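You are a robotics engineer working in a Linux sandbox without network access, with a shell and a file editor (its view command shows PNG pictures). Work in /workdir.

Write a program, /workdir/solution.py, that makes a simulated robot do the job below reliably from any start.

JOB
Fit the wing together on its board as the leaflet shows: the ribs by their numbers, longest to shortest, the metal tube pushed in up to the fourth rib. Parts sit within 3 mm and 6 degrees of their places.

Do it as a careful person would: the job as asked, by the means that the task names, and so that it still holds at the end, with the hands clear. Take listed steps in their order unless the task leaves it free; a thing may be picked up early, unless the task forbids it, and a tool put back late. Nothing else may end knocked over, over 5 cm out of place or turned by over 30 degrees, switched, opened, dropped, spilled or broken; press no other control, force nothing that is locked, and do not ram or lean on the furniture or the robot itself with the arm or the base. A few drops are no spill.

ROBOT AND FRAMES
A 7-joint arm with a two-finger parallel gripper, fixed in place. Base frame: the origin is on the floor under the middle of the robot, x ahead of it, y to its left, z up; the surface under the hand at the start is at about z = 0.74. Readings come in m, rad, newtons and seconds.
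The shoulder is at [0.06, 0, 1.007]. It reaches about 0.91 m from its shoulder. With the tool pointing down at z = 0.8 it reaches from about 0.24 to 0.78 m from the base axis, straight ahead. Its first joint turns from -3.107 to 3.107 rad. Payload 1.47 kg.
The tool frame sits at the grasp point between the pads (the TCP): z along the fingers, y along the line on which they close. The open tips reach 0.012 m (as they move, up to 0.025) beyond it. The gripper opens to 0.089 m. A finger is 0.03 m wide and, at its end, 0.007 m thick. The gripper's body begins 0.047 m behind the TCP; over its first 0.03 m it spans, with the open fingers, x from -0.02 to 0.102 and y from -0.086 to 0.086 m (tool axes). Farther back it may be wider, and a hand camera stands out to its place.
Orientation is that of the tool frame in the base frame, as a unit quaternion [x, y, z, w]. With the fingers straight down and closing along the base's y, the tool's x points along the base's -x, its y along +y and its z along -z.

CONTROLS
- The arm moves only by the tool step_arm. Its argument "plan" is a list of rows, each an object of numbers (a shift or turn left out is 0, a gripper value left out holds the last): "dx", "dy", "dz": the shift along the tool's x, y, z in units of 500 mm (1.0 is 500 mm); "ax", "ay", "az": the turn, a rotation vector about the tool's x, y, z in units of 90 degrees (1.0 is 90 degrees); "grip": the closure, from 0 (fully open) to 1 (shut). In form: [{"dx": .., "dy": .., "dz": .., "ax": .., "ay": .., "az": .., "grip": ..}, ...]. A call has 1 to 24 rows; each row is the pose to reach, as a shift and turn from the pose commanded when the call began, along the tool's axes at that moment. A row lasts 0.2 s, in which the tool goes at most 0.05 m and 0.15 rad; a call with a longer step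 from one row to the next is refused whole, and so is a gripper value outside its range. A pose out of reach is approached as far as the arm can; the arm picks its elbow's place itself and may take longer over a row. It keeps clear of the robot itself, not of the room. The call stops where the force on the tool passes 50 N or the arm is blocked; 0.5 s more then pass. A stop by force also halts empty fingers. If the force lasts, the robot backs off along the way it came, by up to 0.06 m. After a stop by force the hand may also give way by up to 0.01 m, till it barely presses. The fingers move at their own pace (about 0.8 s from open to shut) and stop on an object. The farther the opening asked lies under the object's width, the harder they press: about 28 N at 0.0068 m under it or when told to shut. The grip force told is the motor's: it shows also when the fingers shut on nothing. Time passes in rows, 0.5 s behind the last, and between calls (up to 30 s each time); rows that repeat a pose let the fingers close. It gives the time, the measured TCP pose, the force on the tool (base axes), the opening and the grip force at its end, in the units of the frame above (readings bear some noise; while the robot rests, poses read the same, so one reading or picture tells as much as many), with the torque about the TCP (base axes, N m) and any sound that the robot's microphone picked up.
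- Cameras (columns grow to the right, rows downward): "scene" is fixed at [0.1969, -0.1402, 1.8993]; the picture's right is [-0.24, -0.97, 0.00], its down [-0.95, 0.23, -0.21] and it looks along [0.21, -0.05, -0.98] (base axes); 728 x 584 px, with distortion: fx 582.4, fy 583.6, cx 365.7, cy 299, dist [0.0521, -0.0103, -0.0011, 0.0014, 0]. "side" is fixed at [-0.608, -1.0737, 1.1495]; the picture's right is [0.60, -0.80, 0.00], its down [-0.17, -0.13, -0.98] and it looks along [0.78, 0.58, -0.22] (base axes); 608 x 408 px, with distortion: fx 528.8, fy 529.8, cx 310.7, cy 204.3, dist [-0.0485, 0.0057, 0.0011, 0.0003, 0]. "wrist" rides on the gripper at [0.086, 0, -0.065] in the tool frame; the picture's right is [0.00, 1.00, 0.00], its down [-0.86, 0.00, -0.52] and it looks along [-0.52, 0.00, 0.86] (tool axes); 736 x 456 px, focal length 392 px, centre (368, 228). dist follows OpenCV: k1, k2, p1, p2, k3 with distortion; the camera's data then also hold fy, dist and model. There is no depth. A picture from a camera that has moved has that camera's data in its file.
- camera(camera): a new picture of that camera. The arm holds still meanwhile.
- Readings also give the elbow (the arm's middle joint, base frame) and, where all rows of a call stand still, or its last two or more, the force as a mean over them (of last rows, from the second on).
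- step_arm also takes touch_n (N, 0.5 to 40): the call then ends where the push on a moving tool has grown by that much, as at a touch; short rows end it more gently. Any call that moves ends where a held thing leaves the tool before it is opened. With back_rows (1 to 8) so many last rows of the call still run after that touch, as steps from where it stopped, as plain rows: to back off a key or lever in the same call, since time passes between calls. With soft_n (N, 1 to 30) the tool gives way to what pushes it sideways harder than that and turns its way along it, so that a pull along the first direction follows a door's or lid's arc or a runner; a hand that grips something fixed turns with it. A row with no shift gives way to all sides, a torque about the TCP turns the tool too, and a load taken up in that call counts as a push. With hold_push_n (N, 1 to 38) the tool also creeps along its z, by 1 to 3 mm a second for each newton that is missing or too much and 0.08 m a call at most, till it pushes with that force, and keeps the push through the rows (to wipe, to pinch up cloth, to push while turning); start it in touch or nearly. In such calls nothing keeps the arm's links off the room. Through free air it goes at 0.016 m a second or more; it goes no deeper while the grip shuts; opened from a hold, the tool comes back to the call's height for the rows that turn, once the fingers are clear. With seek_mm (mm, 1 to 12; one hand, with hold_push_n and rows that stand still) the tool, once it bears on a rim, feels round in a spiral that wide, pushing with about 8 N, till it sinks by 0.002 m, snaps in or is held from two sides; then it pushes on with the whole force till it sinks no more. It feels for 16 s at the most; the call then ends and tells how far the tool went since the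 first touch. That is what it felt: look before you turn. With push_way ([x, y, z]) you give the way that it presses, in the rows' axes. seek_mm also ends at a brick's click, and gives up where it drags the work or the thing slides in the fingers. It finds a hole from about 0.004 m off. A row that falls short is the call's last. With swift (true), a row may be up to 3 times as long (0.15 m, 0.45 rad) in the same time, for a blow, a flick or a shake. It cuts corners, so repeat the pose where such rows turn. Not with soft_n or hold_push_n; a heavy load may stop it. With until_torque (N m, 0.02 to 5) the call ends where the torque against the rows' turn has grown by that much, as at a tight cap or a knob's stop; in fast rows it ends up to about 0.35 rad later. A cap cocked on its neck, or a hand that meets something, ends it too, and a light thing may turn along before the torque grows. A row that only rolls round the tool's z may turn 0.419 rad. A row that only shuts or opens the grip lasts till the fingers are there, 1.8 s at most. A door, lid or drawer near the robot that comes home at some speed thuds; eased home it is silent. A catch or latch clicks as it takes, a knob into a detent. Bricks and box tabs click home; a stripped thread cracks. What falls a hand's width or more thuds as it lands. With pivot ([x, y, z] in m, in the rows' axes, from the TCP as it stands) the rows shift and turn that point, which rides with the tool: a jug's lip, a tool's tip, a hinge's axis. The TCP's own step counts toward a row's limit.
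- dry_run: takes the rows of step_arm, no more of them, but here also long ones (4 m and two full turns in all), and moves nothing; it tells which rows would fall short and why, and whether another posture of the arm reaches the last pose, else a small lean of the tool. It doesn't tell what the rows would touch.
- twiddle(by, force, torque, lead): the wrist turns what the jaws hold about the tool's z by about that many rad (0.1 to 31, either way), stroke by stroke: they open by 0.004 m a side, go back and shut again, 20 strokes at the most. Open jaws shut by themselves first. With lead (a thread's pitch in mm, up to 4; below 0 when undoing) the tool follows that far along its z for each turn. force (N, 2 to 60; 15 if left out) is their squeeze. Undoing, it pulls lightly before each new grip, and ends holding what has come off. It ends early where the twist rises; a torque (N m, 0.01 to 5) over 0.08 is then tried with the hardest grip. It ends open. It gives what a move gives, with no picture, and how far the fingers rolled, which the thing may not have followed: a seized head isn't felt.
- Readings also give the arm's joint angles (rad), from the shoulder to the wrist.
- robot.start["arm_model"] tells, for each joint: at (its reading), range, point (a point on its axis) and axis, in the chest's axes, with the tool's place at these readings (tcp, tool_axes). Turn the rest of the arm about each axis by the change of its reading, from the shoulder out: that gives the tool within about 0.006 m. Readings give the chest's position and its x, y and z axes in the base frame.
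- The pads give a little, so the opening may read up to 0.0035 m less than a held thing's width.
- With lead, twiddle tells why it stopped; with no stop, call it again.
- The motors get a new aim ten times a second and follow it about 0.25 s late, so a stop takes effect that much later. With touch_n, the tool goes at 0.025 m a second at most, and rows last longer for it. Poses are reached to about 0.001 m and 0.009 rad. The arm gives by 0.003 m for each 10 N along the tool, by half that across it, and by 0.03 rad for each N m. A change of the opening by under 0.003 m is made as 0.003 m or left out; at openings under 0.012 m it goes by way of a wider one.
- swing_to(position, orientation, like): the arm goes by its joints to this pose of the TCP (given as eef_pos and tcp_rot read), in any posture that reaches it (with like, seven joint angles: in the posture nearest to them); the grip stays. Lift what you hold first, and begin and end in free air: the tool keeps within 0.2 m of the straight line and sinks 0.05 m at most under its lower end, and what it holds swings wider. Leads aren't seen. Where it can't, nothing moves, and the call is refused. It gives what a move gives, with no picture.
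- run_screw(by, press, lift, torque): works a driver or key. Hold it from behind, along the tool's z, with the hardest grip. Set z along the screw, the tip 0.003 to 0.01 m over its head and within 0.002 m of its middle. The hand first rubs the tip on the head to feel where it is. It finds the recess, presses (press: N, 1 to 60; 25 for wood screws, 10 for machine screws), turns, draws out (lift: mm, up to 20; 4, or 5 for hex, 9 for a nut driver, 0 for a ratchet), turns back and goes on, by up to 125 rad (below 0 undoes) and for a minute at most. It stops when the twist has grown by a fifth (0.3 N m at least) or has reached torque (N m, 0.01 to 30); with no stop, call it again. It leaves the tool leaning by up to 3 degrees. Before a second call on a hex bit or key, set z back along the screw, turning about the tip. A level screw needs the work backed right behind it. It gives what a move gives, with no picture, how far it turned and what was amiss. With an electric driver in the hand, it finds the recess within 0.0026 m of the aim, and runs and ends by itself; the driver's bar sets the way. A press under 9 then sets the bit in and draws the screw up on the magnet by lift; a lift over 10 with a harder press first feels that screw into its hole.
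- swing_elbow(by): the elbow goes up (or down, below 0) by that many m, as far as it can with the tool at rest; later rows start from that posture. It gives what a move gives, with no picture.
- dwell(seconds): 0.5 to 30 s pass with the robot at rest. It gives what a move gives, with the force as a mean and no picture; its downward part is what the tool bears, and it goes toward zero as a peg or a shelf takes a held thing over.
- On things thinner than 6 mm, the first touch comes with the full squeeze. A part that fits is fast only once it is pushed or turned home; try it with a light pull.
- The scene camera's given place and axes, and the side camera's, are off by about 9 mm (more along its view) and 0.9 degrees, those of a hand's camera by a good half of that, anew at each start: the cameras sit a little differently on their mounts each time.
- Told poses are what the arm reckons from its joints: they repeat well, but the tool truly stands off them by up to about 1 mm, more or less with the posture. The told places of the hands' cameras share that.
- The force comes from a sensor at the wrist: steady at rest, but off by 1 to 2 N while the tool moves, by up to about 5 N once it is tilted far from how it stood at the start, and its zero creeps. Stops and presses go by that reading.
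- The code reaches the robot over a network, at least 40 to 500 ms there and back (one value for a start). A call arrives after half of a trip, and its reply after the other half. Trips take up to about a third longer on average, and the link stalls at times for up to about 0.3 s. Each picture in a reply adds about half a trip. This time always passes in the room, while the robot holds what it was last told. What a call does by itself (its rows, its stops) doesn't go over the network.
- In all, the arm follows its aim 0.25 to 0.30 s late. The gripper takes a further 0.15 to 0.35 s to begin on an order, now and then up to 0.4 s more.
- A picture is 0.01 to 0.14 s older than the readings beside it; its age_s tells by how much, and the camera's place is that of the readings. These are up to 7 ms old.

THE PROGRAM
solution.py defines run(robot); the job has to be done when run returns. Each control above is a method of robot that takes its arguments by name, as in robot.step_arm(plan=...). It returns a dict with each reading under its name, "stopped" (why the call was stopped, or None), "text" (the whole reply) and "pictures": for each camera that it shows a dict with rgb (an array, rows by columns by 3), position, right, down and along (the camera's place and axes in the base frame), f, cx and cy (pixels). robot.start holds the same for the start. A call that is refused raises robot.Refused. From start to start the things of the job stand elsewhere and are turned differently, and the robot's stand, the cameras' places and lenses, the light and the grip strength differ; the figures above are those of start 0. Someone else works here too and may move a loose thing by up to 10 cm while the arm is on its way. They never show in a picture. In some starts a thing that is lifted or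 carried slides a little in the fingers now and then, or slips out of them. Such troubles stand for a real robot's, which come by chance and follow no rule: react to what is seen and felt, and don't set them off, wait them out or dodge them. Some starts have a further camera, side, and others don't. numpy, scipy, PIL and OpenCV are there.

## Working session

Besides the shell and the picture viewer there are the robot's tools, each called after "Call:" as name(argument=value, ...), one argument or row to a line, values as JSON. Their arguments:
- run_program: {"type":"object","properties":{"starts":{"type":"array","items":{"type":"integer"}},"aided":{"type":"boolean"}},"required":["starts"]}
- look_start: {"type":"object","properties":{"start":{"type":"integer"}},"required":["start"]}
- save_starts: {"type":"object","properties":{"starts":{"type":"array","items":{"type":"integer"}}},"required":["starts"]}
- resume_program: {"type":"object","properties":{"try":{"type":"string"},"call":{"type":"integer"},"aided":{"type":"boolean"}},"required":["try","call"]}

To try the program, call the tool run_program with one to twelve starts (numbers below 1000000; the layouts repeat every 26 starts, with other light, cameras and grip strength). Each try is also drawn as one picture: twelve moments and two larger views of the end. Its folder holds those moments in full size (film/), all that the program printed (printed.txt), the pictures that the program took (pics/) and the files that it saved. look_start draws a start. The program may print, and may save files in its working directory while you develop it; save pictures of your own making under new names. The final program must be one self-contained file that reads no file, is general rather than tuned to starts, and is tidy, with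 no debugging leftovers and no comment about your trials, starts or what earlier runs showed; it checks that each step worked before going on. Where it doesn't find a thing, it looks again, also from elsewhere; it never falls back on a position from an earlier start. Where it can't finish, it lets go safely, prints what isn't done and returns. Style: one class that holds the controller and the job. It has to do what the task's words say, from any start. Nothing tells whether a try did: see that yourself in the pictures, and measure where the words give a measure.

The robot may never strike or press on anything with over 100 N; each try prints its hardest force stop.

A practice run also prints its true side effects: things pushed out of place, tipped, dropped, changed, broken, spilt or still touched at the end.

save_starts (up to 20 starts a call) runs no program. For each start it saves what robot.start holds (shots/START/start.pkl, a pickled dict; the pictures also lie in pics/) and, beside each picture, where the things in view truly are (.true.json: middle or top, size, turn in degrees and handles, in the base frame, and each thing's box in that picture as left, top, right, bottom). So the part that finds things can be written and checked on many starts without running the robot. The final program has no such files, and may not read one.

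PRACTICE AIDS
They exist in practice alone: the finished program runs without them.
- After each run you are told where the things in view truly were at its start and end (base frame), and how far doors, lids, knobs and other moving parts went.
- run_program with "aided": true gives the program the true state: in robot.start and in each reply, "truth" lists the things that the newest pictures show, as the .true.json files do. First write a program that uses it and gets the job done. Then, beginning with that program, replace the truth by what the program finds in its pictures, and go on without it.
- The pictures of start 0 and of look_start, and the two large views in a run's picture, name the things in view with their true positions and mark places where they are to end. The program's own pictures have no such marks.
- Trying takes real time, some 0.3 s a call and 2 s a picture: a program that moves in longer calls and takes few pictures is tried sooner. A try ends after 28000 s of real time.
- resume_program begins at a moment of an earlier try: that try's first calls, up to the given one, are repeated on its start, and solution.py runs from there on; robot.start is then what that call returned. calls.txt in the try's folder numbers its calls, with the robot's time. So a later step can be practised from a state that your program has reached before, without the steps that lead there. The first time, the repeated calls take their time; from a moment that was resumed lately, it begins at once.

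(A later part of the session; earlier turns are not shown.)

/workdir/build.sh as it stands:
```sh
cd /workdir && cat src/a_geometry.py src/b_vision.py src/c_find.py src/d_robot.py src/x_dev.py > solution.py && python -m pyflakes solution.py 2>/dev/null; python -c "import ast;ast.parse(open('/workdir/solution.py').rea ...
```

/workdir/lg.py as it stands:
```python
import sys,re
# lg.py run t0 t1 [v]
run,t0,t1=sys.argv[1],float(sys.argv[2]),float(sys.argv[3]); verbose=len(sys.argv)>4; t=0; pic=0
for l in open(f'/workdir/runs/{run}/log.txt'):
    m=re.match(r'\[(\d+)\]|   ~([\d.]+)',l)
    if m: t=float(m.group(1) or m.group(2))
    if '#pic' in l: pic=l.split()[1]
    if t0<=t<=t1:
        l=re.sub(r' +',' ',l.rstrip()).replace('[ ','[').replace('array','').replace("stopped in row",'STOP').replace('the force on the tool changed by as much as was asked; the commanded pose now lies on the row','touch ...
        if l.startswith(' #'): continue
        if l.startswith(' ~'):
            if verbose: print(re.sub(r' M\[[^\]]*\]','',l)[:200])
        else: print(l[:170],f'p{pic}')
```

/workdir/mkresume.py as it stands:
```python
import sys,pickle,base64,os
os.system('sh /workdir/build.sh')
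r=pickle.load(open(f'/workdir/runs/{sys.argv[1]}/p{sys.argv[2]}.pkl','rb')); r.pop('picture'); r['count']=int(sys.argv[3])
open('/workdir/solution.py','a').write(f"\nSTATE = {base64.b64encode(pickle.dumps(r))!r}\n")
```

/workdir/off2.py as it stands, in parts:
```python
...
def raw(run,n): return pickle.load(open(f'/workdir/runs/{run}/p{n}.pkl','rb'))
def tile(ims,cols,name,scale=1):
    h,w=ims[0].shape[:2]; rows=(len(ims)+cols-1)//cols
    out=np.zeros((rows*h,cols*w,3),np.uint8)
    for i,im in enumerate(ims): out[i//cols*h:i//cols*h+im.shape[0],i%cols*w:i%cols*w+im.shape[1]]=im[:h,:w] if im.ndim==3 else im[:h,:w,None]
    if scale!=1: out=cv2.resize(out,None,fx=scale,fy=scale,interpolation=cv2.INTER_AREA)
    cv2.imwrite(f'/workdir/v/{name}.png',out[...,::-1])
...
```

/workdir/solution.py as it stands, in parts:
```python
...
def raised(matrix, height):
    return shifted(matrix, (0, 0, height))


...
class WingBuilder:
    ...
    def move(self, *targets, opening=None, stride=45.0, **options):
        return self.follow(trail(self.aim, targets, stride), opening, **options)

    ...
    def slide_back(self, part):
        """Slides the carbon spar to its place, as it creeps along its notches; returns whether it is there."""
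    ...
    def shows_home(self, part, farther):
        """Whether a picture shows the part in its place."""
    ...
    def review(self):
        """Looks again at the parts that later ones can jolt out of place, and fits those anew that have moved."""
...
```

View /workdir/v/a.png

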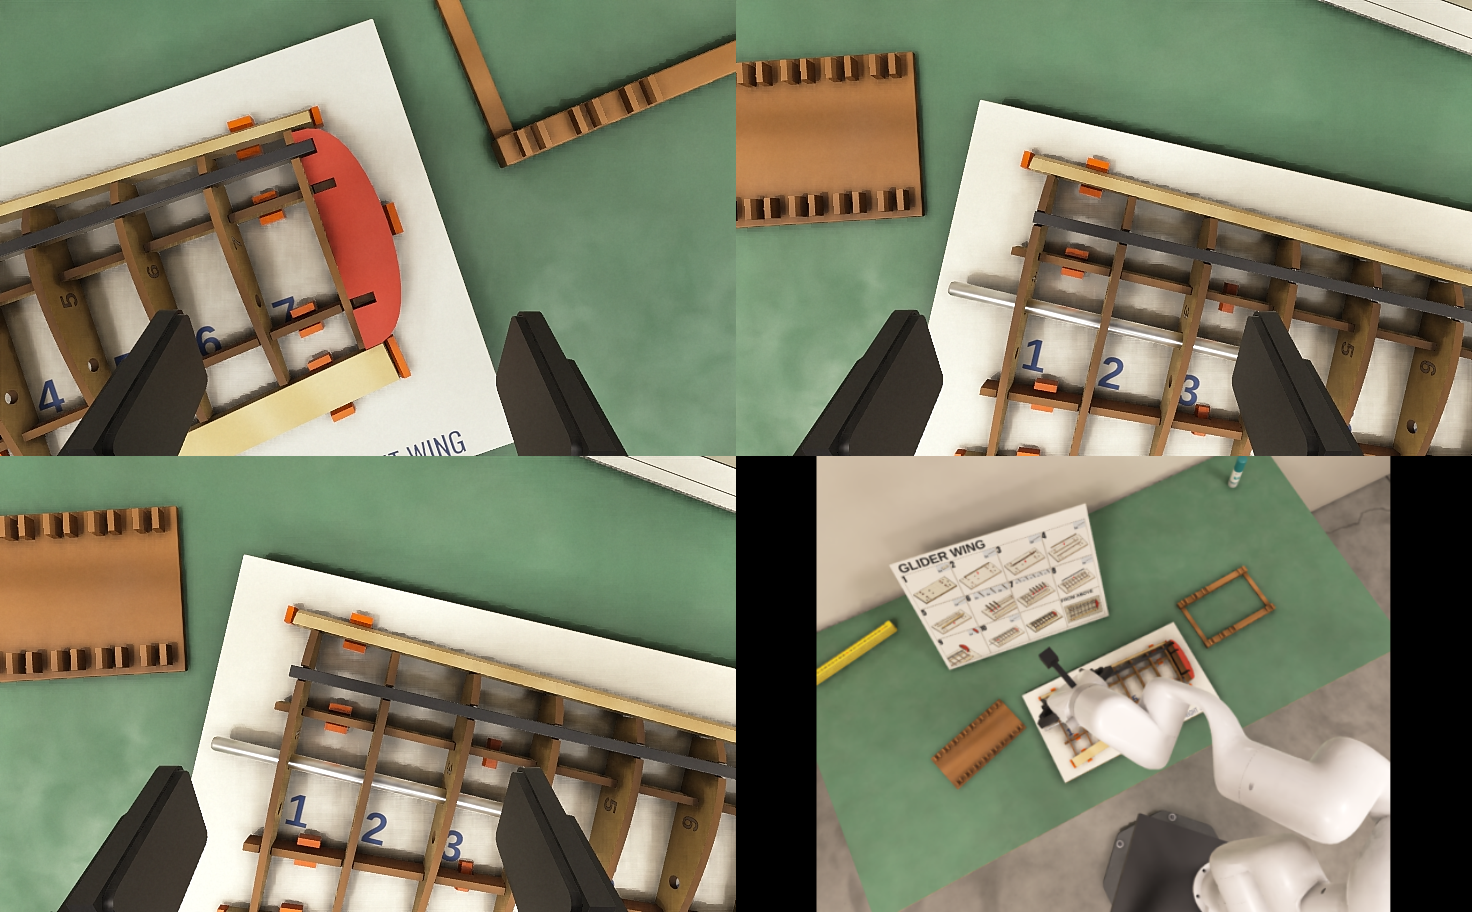

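```bash
cd /workdir && ls runs/027_start4/pics | tail -8; ls runs/027_start4/pics | wc -l; python -c "
import cv2,numpy as np
ims=[]
for f in ('runs/026_start4/film/11*','runs/027_start4/film/10*','runs/027_start4/film/11*'):
    import glob
    a=cv2.imread(glob.glob(f)[0]); print(a.shape); ims.append(cv2.resize(a[180:340,340:540],None,fx=3,fy=3,interpolation=cv2.INTER_CUBIC))
cv2.imwrite('v/a.png',np.hstack(ims))"
```

```text
742_wrist.json
742_wrist.png
755_wrist.json
755_wrist.png
4
(400, 640, 3)
(400, 640, 3)
(400, 640, 3)
```

View /workdir/runs/027_start4/film.png

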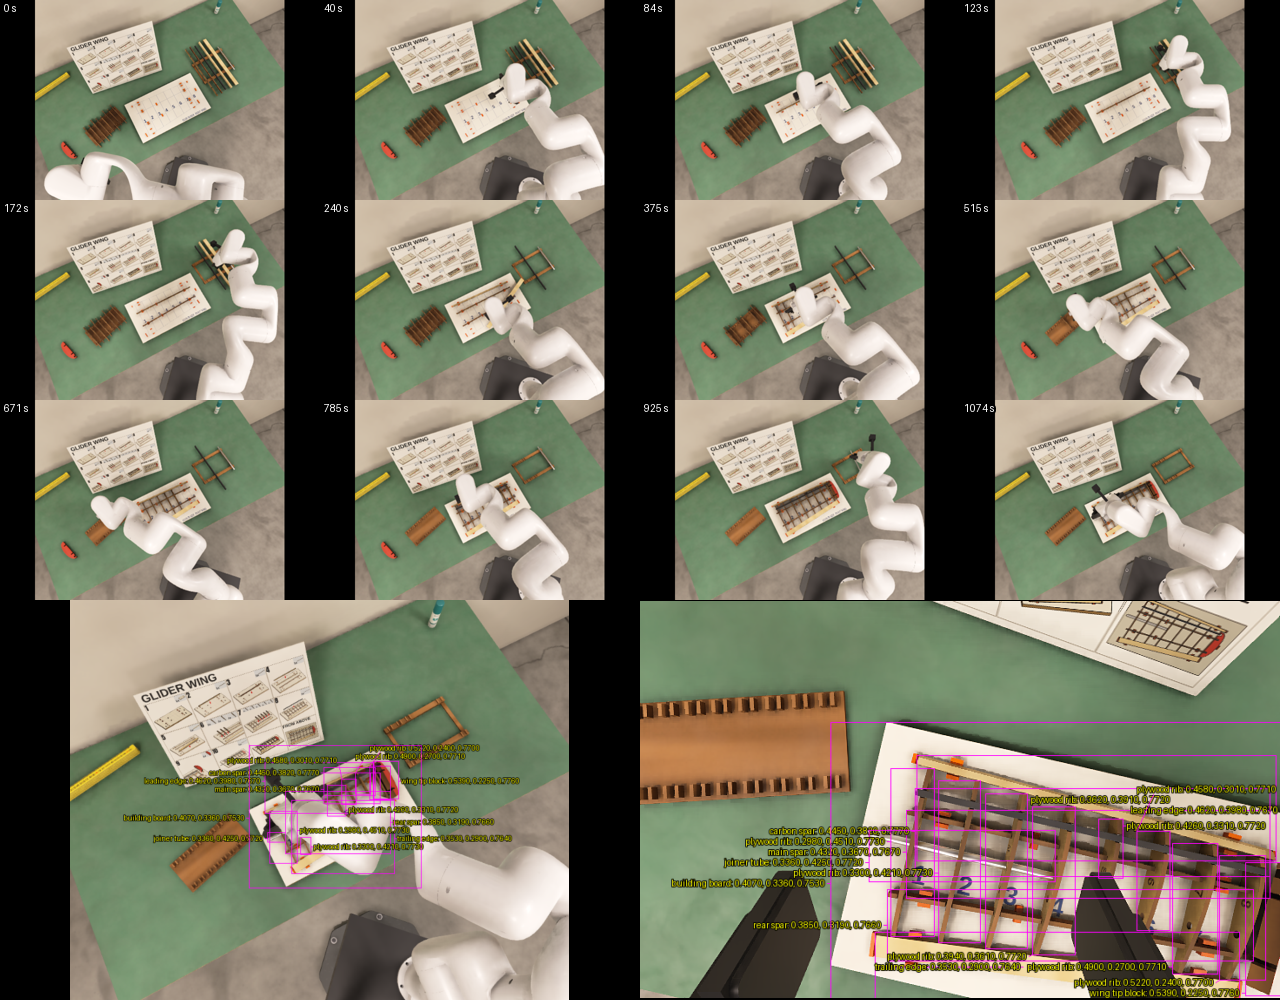

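```bash
cd /workdir && python mkresume.py 026_start4 101 1; cat >> solution.py <<'E'
def EXPERIMENT(d):
    print(d.shows_home(d.parts[13], 0))
    print(d.slide_back(d.parts[12]))
    print(d.shows_home(d.parts[13], 0))
    d.move(raised(d.aim, 100))
E
```

```text
(no output)
```

Call:
resume_program(
  try="026_start4",
  call=679,
)

```text
start 4: the program ran to its end; ended at 1085 s after 29 calls; force stops 0; side effects: none; picture: runs/028_start4/film.png
truly, at the start (base frame, m): main spar middle [0.661, 0.213, 0.759], turned 48.0 degrees; rear spar middle [0.685, 0.192, 0.758], turned 48.0 degrees; leading edge middle [0.731, 0.149, 0.759], turned 48.0 degrees; trailing edge middle [0.761, 0.123, 0.756], turned 48.0 degrees; carbon spar middle [0.707, 0.17, 0.756], turned 48.0 degrees; joiner tube middle [0.792, 0.096, 0.756], turned 48.0 degrees; plywood rib middle [0.17, 0.645, 0.757], turned -28.0 degrees; plywood rib middle [0.239, 0.608, 0.757], turned -28.0 degrees; plywood rib middle [0.124, 0.67, 0.756], turned -28.0 degrees; plywood rib middle [0.285, 0.584, 0.756], turned -28.0 degrees; plywood rib middle [0.193, 0.633, 0.756], turned -28.0 degrees; plywood rib middle [0.147, 0.658, 0.755], turned -28.0 degrees; plywood rib middle [0.262, 0.596, 0.755], turned -28.0 degrees; plywood rib middle [0.216, 0.621, 0.754], turned -28.0 degrees; wing tip block middle [0.02, 0.763, 0.748], turned 153.0 degrees; rib rack middle [0.205, 0.627, 0.745], turned -28.0 degrees
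truly, at the end (base frame, m): main spar middle [0.432, 0.367, 0.767], turned -45.0 degrees; rear spar middle [0.385, 0.319, 0.766], turned -42.0 degrees; leading edge middle [0.462, 0.398, 0.767], turned -47.0 degrees; trailing edge middle [0.353, 0.29, 0.764], turned -39.0 degrees; carbon spar middle [0.445, 0.383, 0.777], turned -45.0 degrees; joiner tube middle [0.336, 0.425, 0.772], turned -45.0 degrees; plywood rib middle [0.298, 0.451, 0.773], turned -45.0 degrees; plywood rib middle [0.33, 0.421, 0.773], turned -45.0 degrees; plywood rib middle [0.362, 0.391, 0.772], turned -45.0 degrees; plywood rib middle [0.394, 0.361, 0.772], turned -45.0 degrees; plywood rib middle [0.426, 0.331, 0.772], turned -45.0 degrees; plywood rib middle [0.458, 0.3, 0.771], turned -45.0 degrees; plywood rib middle [0.49, 0.27, 0.771], turned -45.0 degrees; plywood rib middle [0.522, 0.24, 0.77], turned -45.0 degrees; wing tip block middle [0.539, 0.225, 0.776], turned -46.0 degrees; building board middle [0.407, 0.336, 0.753], turned -45.0 degrees
False
True
False
```

```bash
cd /workdir && python lg.py 028_start4 0 1200; python lg.py 026_start4 860 925 | cut -c1-150; python -c "
from off2 import *
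ims=[raw('026_start4',104)['picture']['rgb']]+[raw('028_start4',n)['picture']['rgb'] for n in (1,)]
tile([np.array(i) for i in ims],2,'a')"
```

```text
[1046] board [0.05 -0.15 0.24 -0. -0.19 0.21] 238 p1
[1046] inspected tip block [-3.6 -2.2 -0.1 0. 0. -18.4] 5 4.8 p1
[1052] board [0.02 0.21 -0.01 0.05 -0.01 -1.08] 259 p2
[1052] crept 3.7 p2
[1077] board [0.1 0.27 0.01 0.04 0.02 -0.13] 254 p3
[1077] crept -0.7 p3
[1082] board [-0.13 -0.6 0.22 -0.01 -0.18 0.68] 235 p4
[1082] inspected tip block [-5.3 -3. 0.2 0. -0. 13. ] 6 6.6 p4
[865] board [0.09 -0.16 0.21 -0.01 -0.17 -0.02] 249 p93
[865] inspected tip block [0. 1.1 0.1 0. -0. 0.4] 153 1.1 p93
[865] ===== tube p93
[872] guesses [(1.84, ([791., 96.]))] p94
[879] measured tube 0 [792.4 95.9 751.8] ypr[46.6 -0. 0. ] 0.64 True p95
[879] grip 0.79 [-32.2 0. 24. ] ypr[0. -9.7 180. ] [770.3 72.5 775.7] ypr[46.6 -9.7 180. ] 8.0 p95
[889] hover [0. 0.7 -0. -0. -0. 33.2] 48 p96
[900] DROPPED tube 0.16 p96
[900] TROUBLE tube dropped on purpose p96
[904] ===== tube p96
[909] guesses [(1.76, ([746., 139.]))] p97
```

View /workdir/v/a.png

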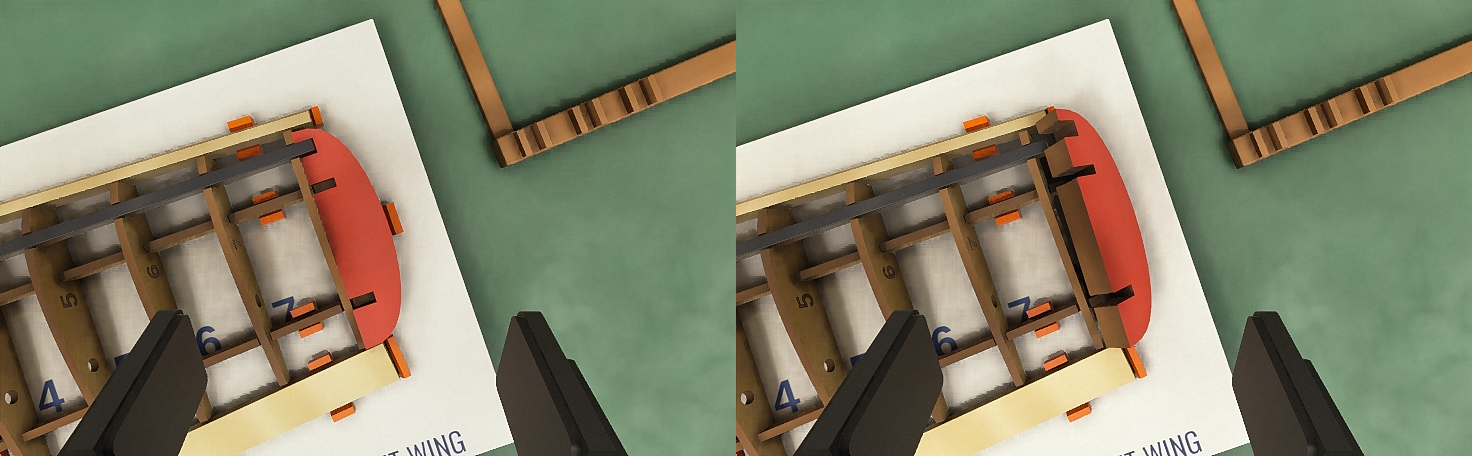

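```bash
cd /workdir && python mkresume.py 026_start4 101 1; cat >> solution.py <<'E'
def EXPERIMENT(d):
    del d.install
    d.parts[14].fitted = True
    d.review()
    d.move(raised(d.aim, 100))
E
```

```text
(no output)
```

Call:
resume_program(
  try="026_start4",
  call=679,
)

```text
start 4: the program ran to its end; ended at 1201 s after 113 calls; force stops 0; side effects: none; picture: runs/029_start4/film.png
truly, at the start (base frame, m): main spar middle [0.661, 0.213, 0.759], turned 48.0 degrees; rear spar middle [0.685, 0.192, 0.758], turned 48.0 degrees; leading edge middle [0.731, 0.149, 0.759], turned 48.0 degrees; trailing edge middle [0.761, 0.123, 0.756], turned 48.0 degrees; carbon spar middle [0.707, 0.17, 0.756], turned 48.0 degrees; joiner tube middle [0.792, 0.096, 0.756], turned 48.0 degrees; plywood rib middle [0.17, 0.645, 0.757], turned -28.0 degrees; plywood rib middle [0.239, 0.608, 0.757], turned -28.0 degrees; plywood rib middle [0.124, 0.67, 0.756], turned -28.0 degrees; plywood rib middle [0.285, 0.584, 0.756], turned -28.0 degrees; plywood rib middle [0.193, 0.633, 0.756], turned -28.0 degrees; plywood rib middle [0.147, 0.658, 0.755], turned -28.0 degrees; plywood rib middle [0.262, 0.596, 0.755], turned -28.0 degrees; plywood rib middle [0.216, 0.621, 0.754], turned -28.0 degrees; wing tip block middle [0.02, 0.763, 0.748], turned 153.0 degrees; rib rack middle [0.205, 0.627, 0.745], turned -28.0 degrees
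truly, at the end (base frame, m): main spar middle [0.432, 0.367, 0.767], turned -45.0 degrees; rear spar middle [0.385, 0.319, 0.766], turned -42.0 degrees; leading edge middle [0.462, 0.398, 0.767], turned -47.0 degrees; trailing edge middle [0.353, 0.29, 0.764], turned -39.0 degrees; carbon spar middle [0.446, 0.382, 0.777], turned -45.0 degrees; joiner tube middle [0.336, 0.425, 0.772], turned -45.0 degrees; plywood rib middle [0.298, 0.451, 0.773], turned -45.0 degrees; plywood rib middle [0.33, 0.421, 0.773], turned -45.0 degrees; plywood rib middle [0.362, 0.391, 0.772], turned -45.0 degrees; plywood rib middle [0.394, 0.361, 0.772], turned -45.0 degrees; plywood rib middle [0.426, 0.331, 0.772], turned -45.0 degrees; plywood rib middle [0.458, 0.301, 0.771], turned -45.0 degrees; plywood rib middle [0.49, 0.271, 0.771], turned -45.0 degrees; plywood rib middle [0.522, 0.24, 0.77], turned -45.0 degrees; wing tip block middle [0.535, 0.228, 0.768], turned -44.0 degrees; building board middle [0.407, 0.336, 0.753], turned -45.0 degrees
tip block: it has left its place
tip block: it had fallen over and is laid down again
```

```bash
cd /workdir && python lg.py 029_start4 0 2200 | cut -c1-150 | grep -v board
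```

```text
[1041] ===== leading edge p0
[1047] inspected leading edge [0. -0.2 -0.2 -0. -2.6 3.2] 231 1.0 p1
[1047] ===== trailing edge p1
[1052] inspected trailing edge [-0. -0.2 -0.9 0. 3.6 -0.6] 192 1.5 p2
[1052] ===== carbon spar p2
[1058] crept 3.8 p3
[1081] crept 0.2 p4
[1081] ===== tip block p4
[1086] inspected tip block [-4.9 -2. -0.1 0. 0. -17.9] 7 5.7 p5
[1092] inspected tip block [-3.5 -5.9 0.1 0. -0. -0.4] 45 6.9 p6
[1092] ===== tip block p6
[1098] guesses [(1.64, ([539., 219.]))] p7
[1113] identified tip block 0 [535. 229.2 770.7] ypr[43.5 -0.4 43.8] 0.9 p9
[1113] grip 10.69 [48. 2.3 29.9] ypr[0. 0. 180.] [582.8 248.3 794.2] ypr[43.5 -0.4 -136.2] 25.4 p9
[1120] hover [0.3 -0.1 0.4 0. 0. 1.2] 74 p10
[1132] in hand [0. 1.24 0. -0. -0. 0.08] 1 p11
[1137] lowered [0.3 -0.2 -0.4 0.1 -0.8 -6.8] p11
[1140] TROUBLE tip block it had fallen over and is laid down again p11
[1142] ===== tip block p11
[1149] guesses [(1.5, ([405., 195.]))] p12
[1161] identified tip block 0 [408.1 197.7 760.3] ypr[-48.9 -0. 0. ] 0.98 p14
[1161] grip 3.13 [0. 0. 35.7] ypr[0. 0. 180.] [408.1 197.7 795.9] ypr[-48.9 0. 180. ] 30.0 p14
[1170] hover [0.1 0.1 -0.2 0. -0. -0.9] 198 p15
[1180] in hand [-0.22 0.05 0. 0. 0. 0.29] 152 p16
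[1184] lowered [-0.4 0. -9.3 0.8 -2.9 0.3] p16
[1193] pressed 0.1 p16
[1200] inspected tip block [-0.1 -0.3 0.1 0. -0. 10.9] 156 1.0 p17
```

```bash
cd /workdir && sh build.sh && cat >> solution.py <<'E'
LIMIT = 12
DROPS = lambda rng: ['leading edge', 'trailing edge', 'main spar', 'rear spar', '', ''][rng.integers(6):][:1] + [f'rib {rng.integers(1, 9)}', ['carbon spar', 'tip block', 'tube'][rng.integers(3)]]
E
```

```text
(no output)
```

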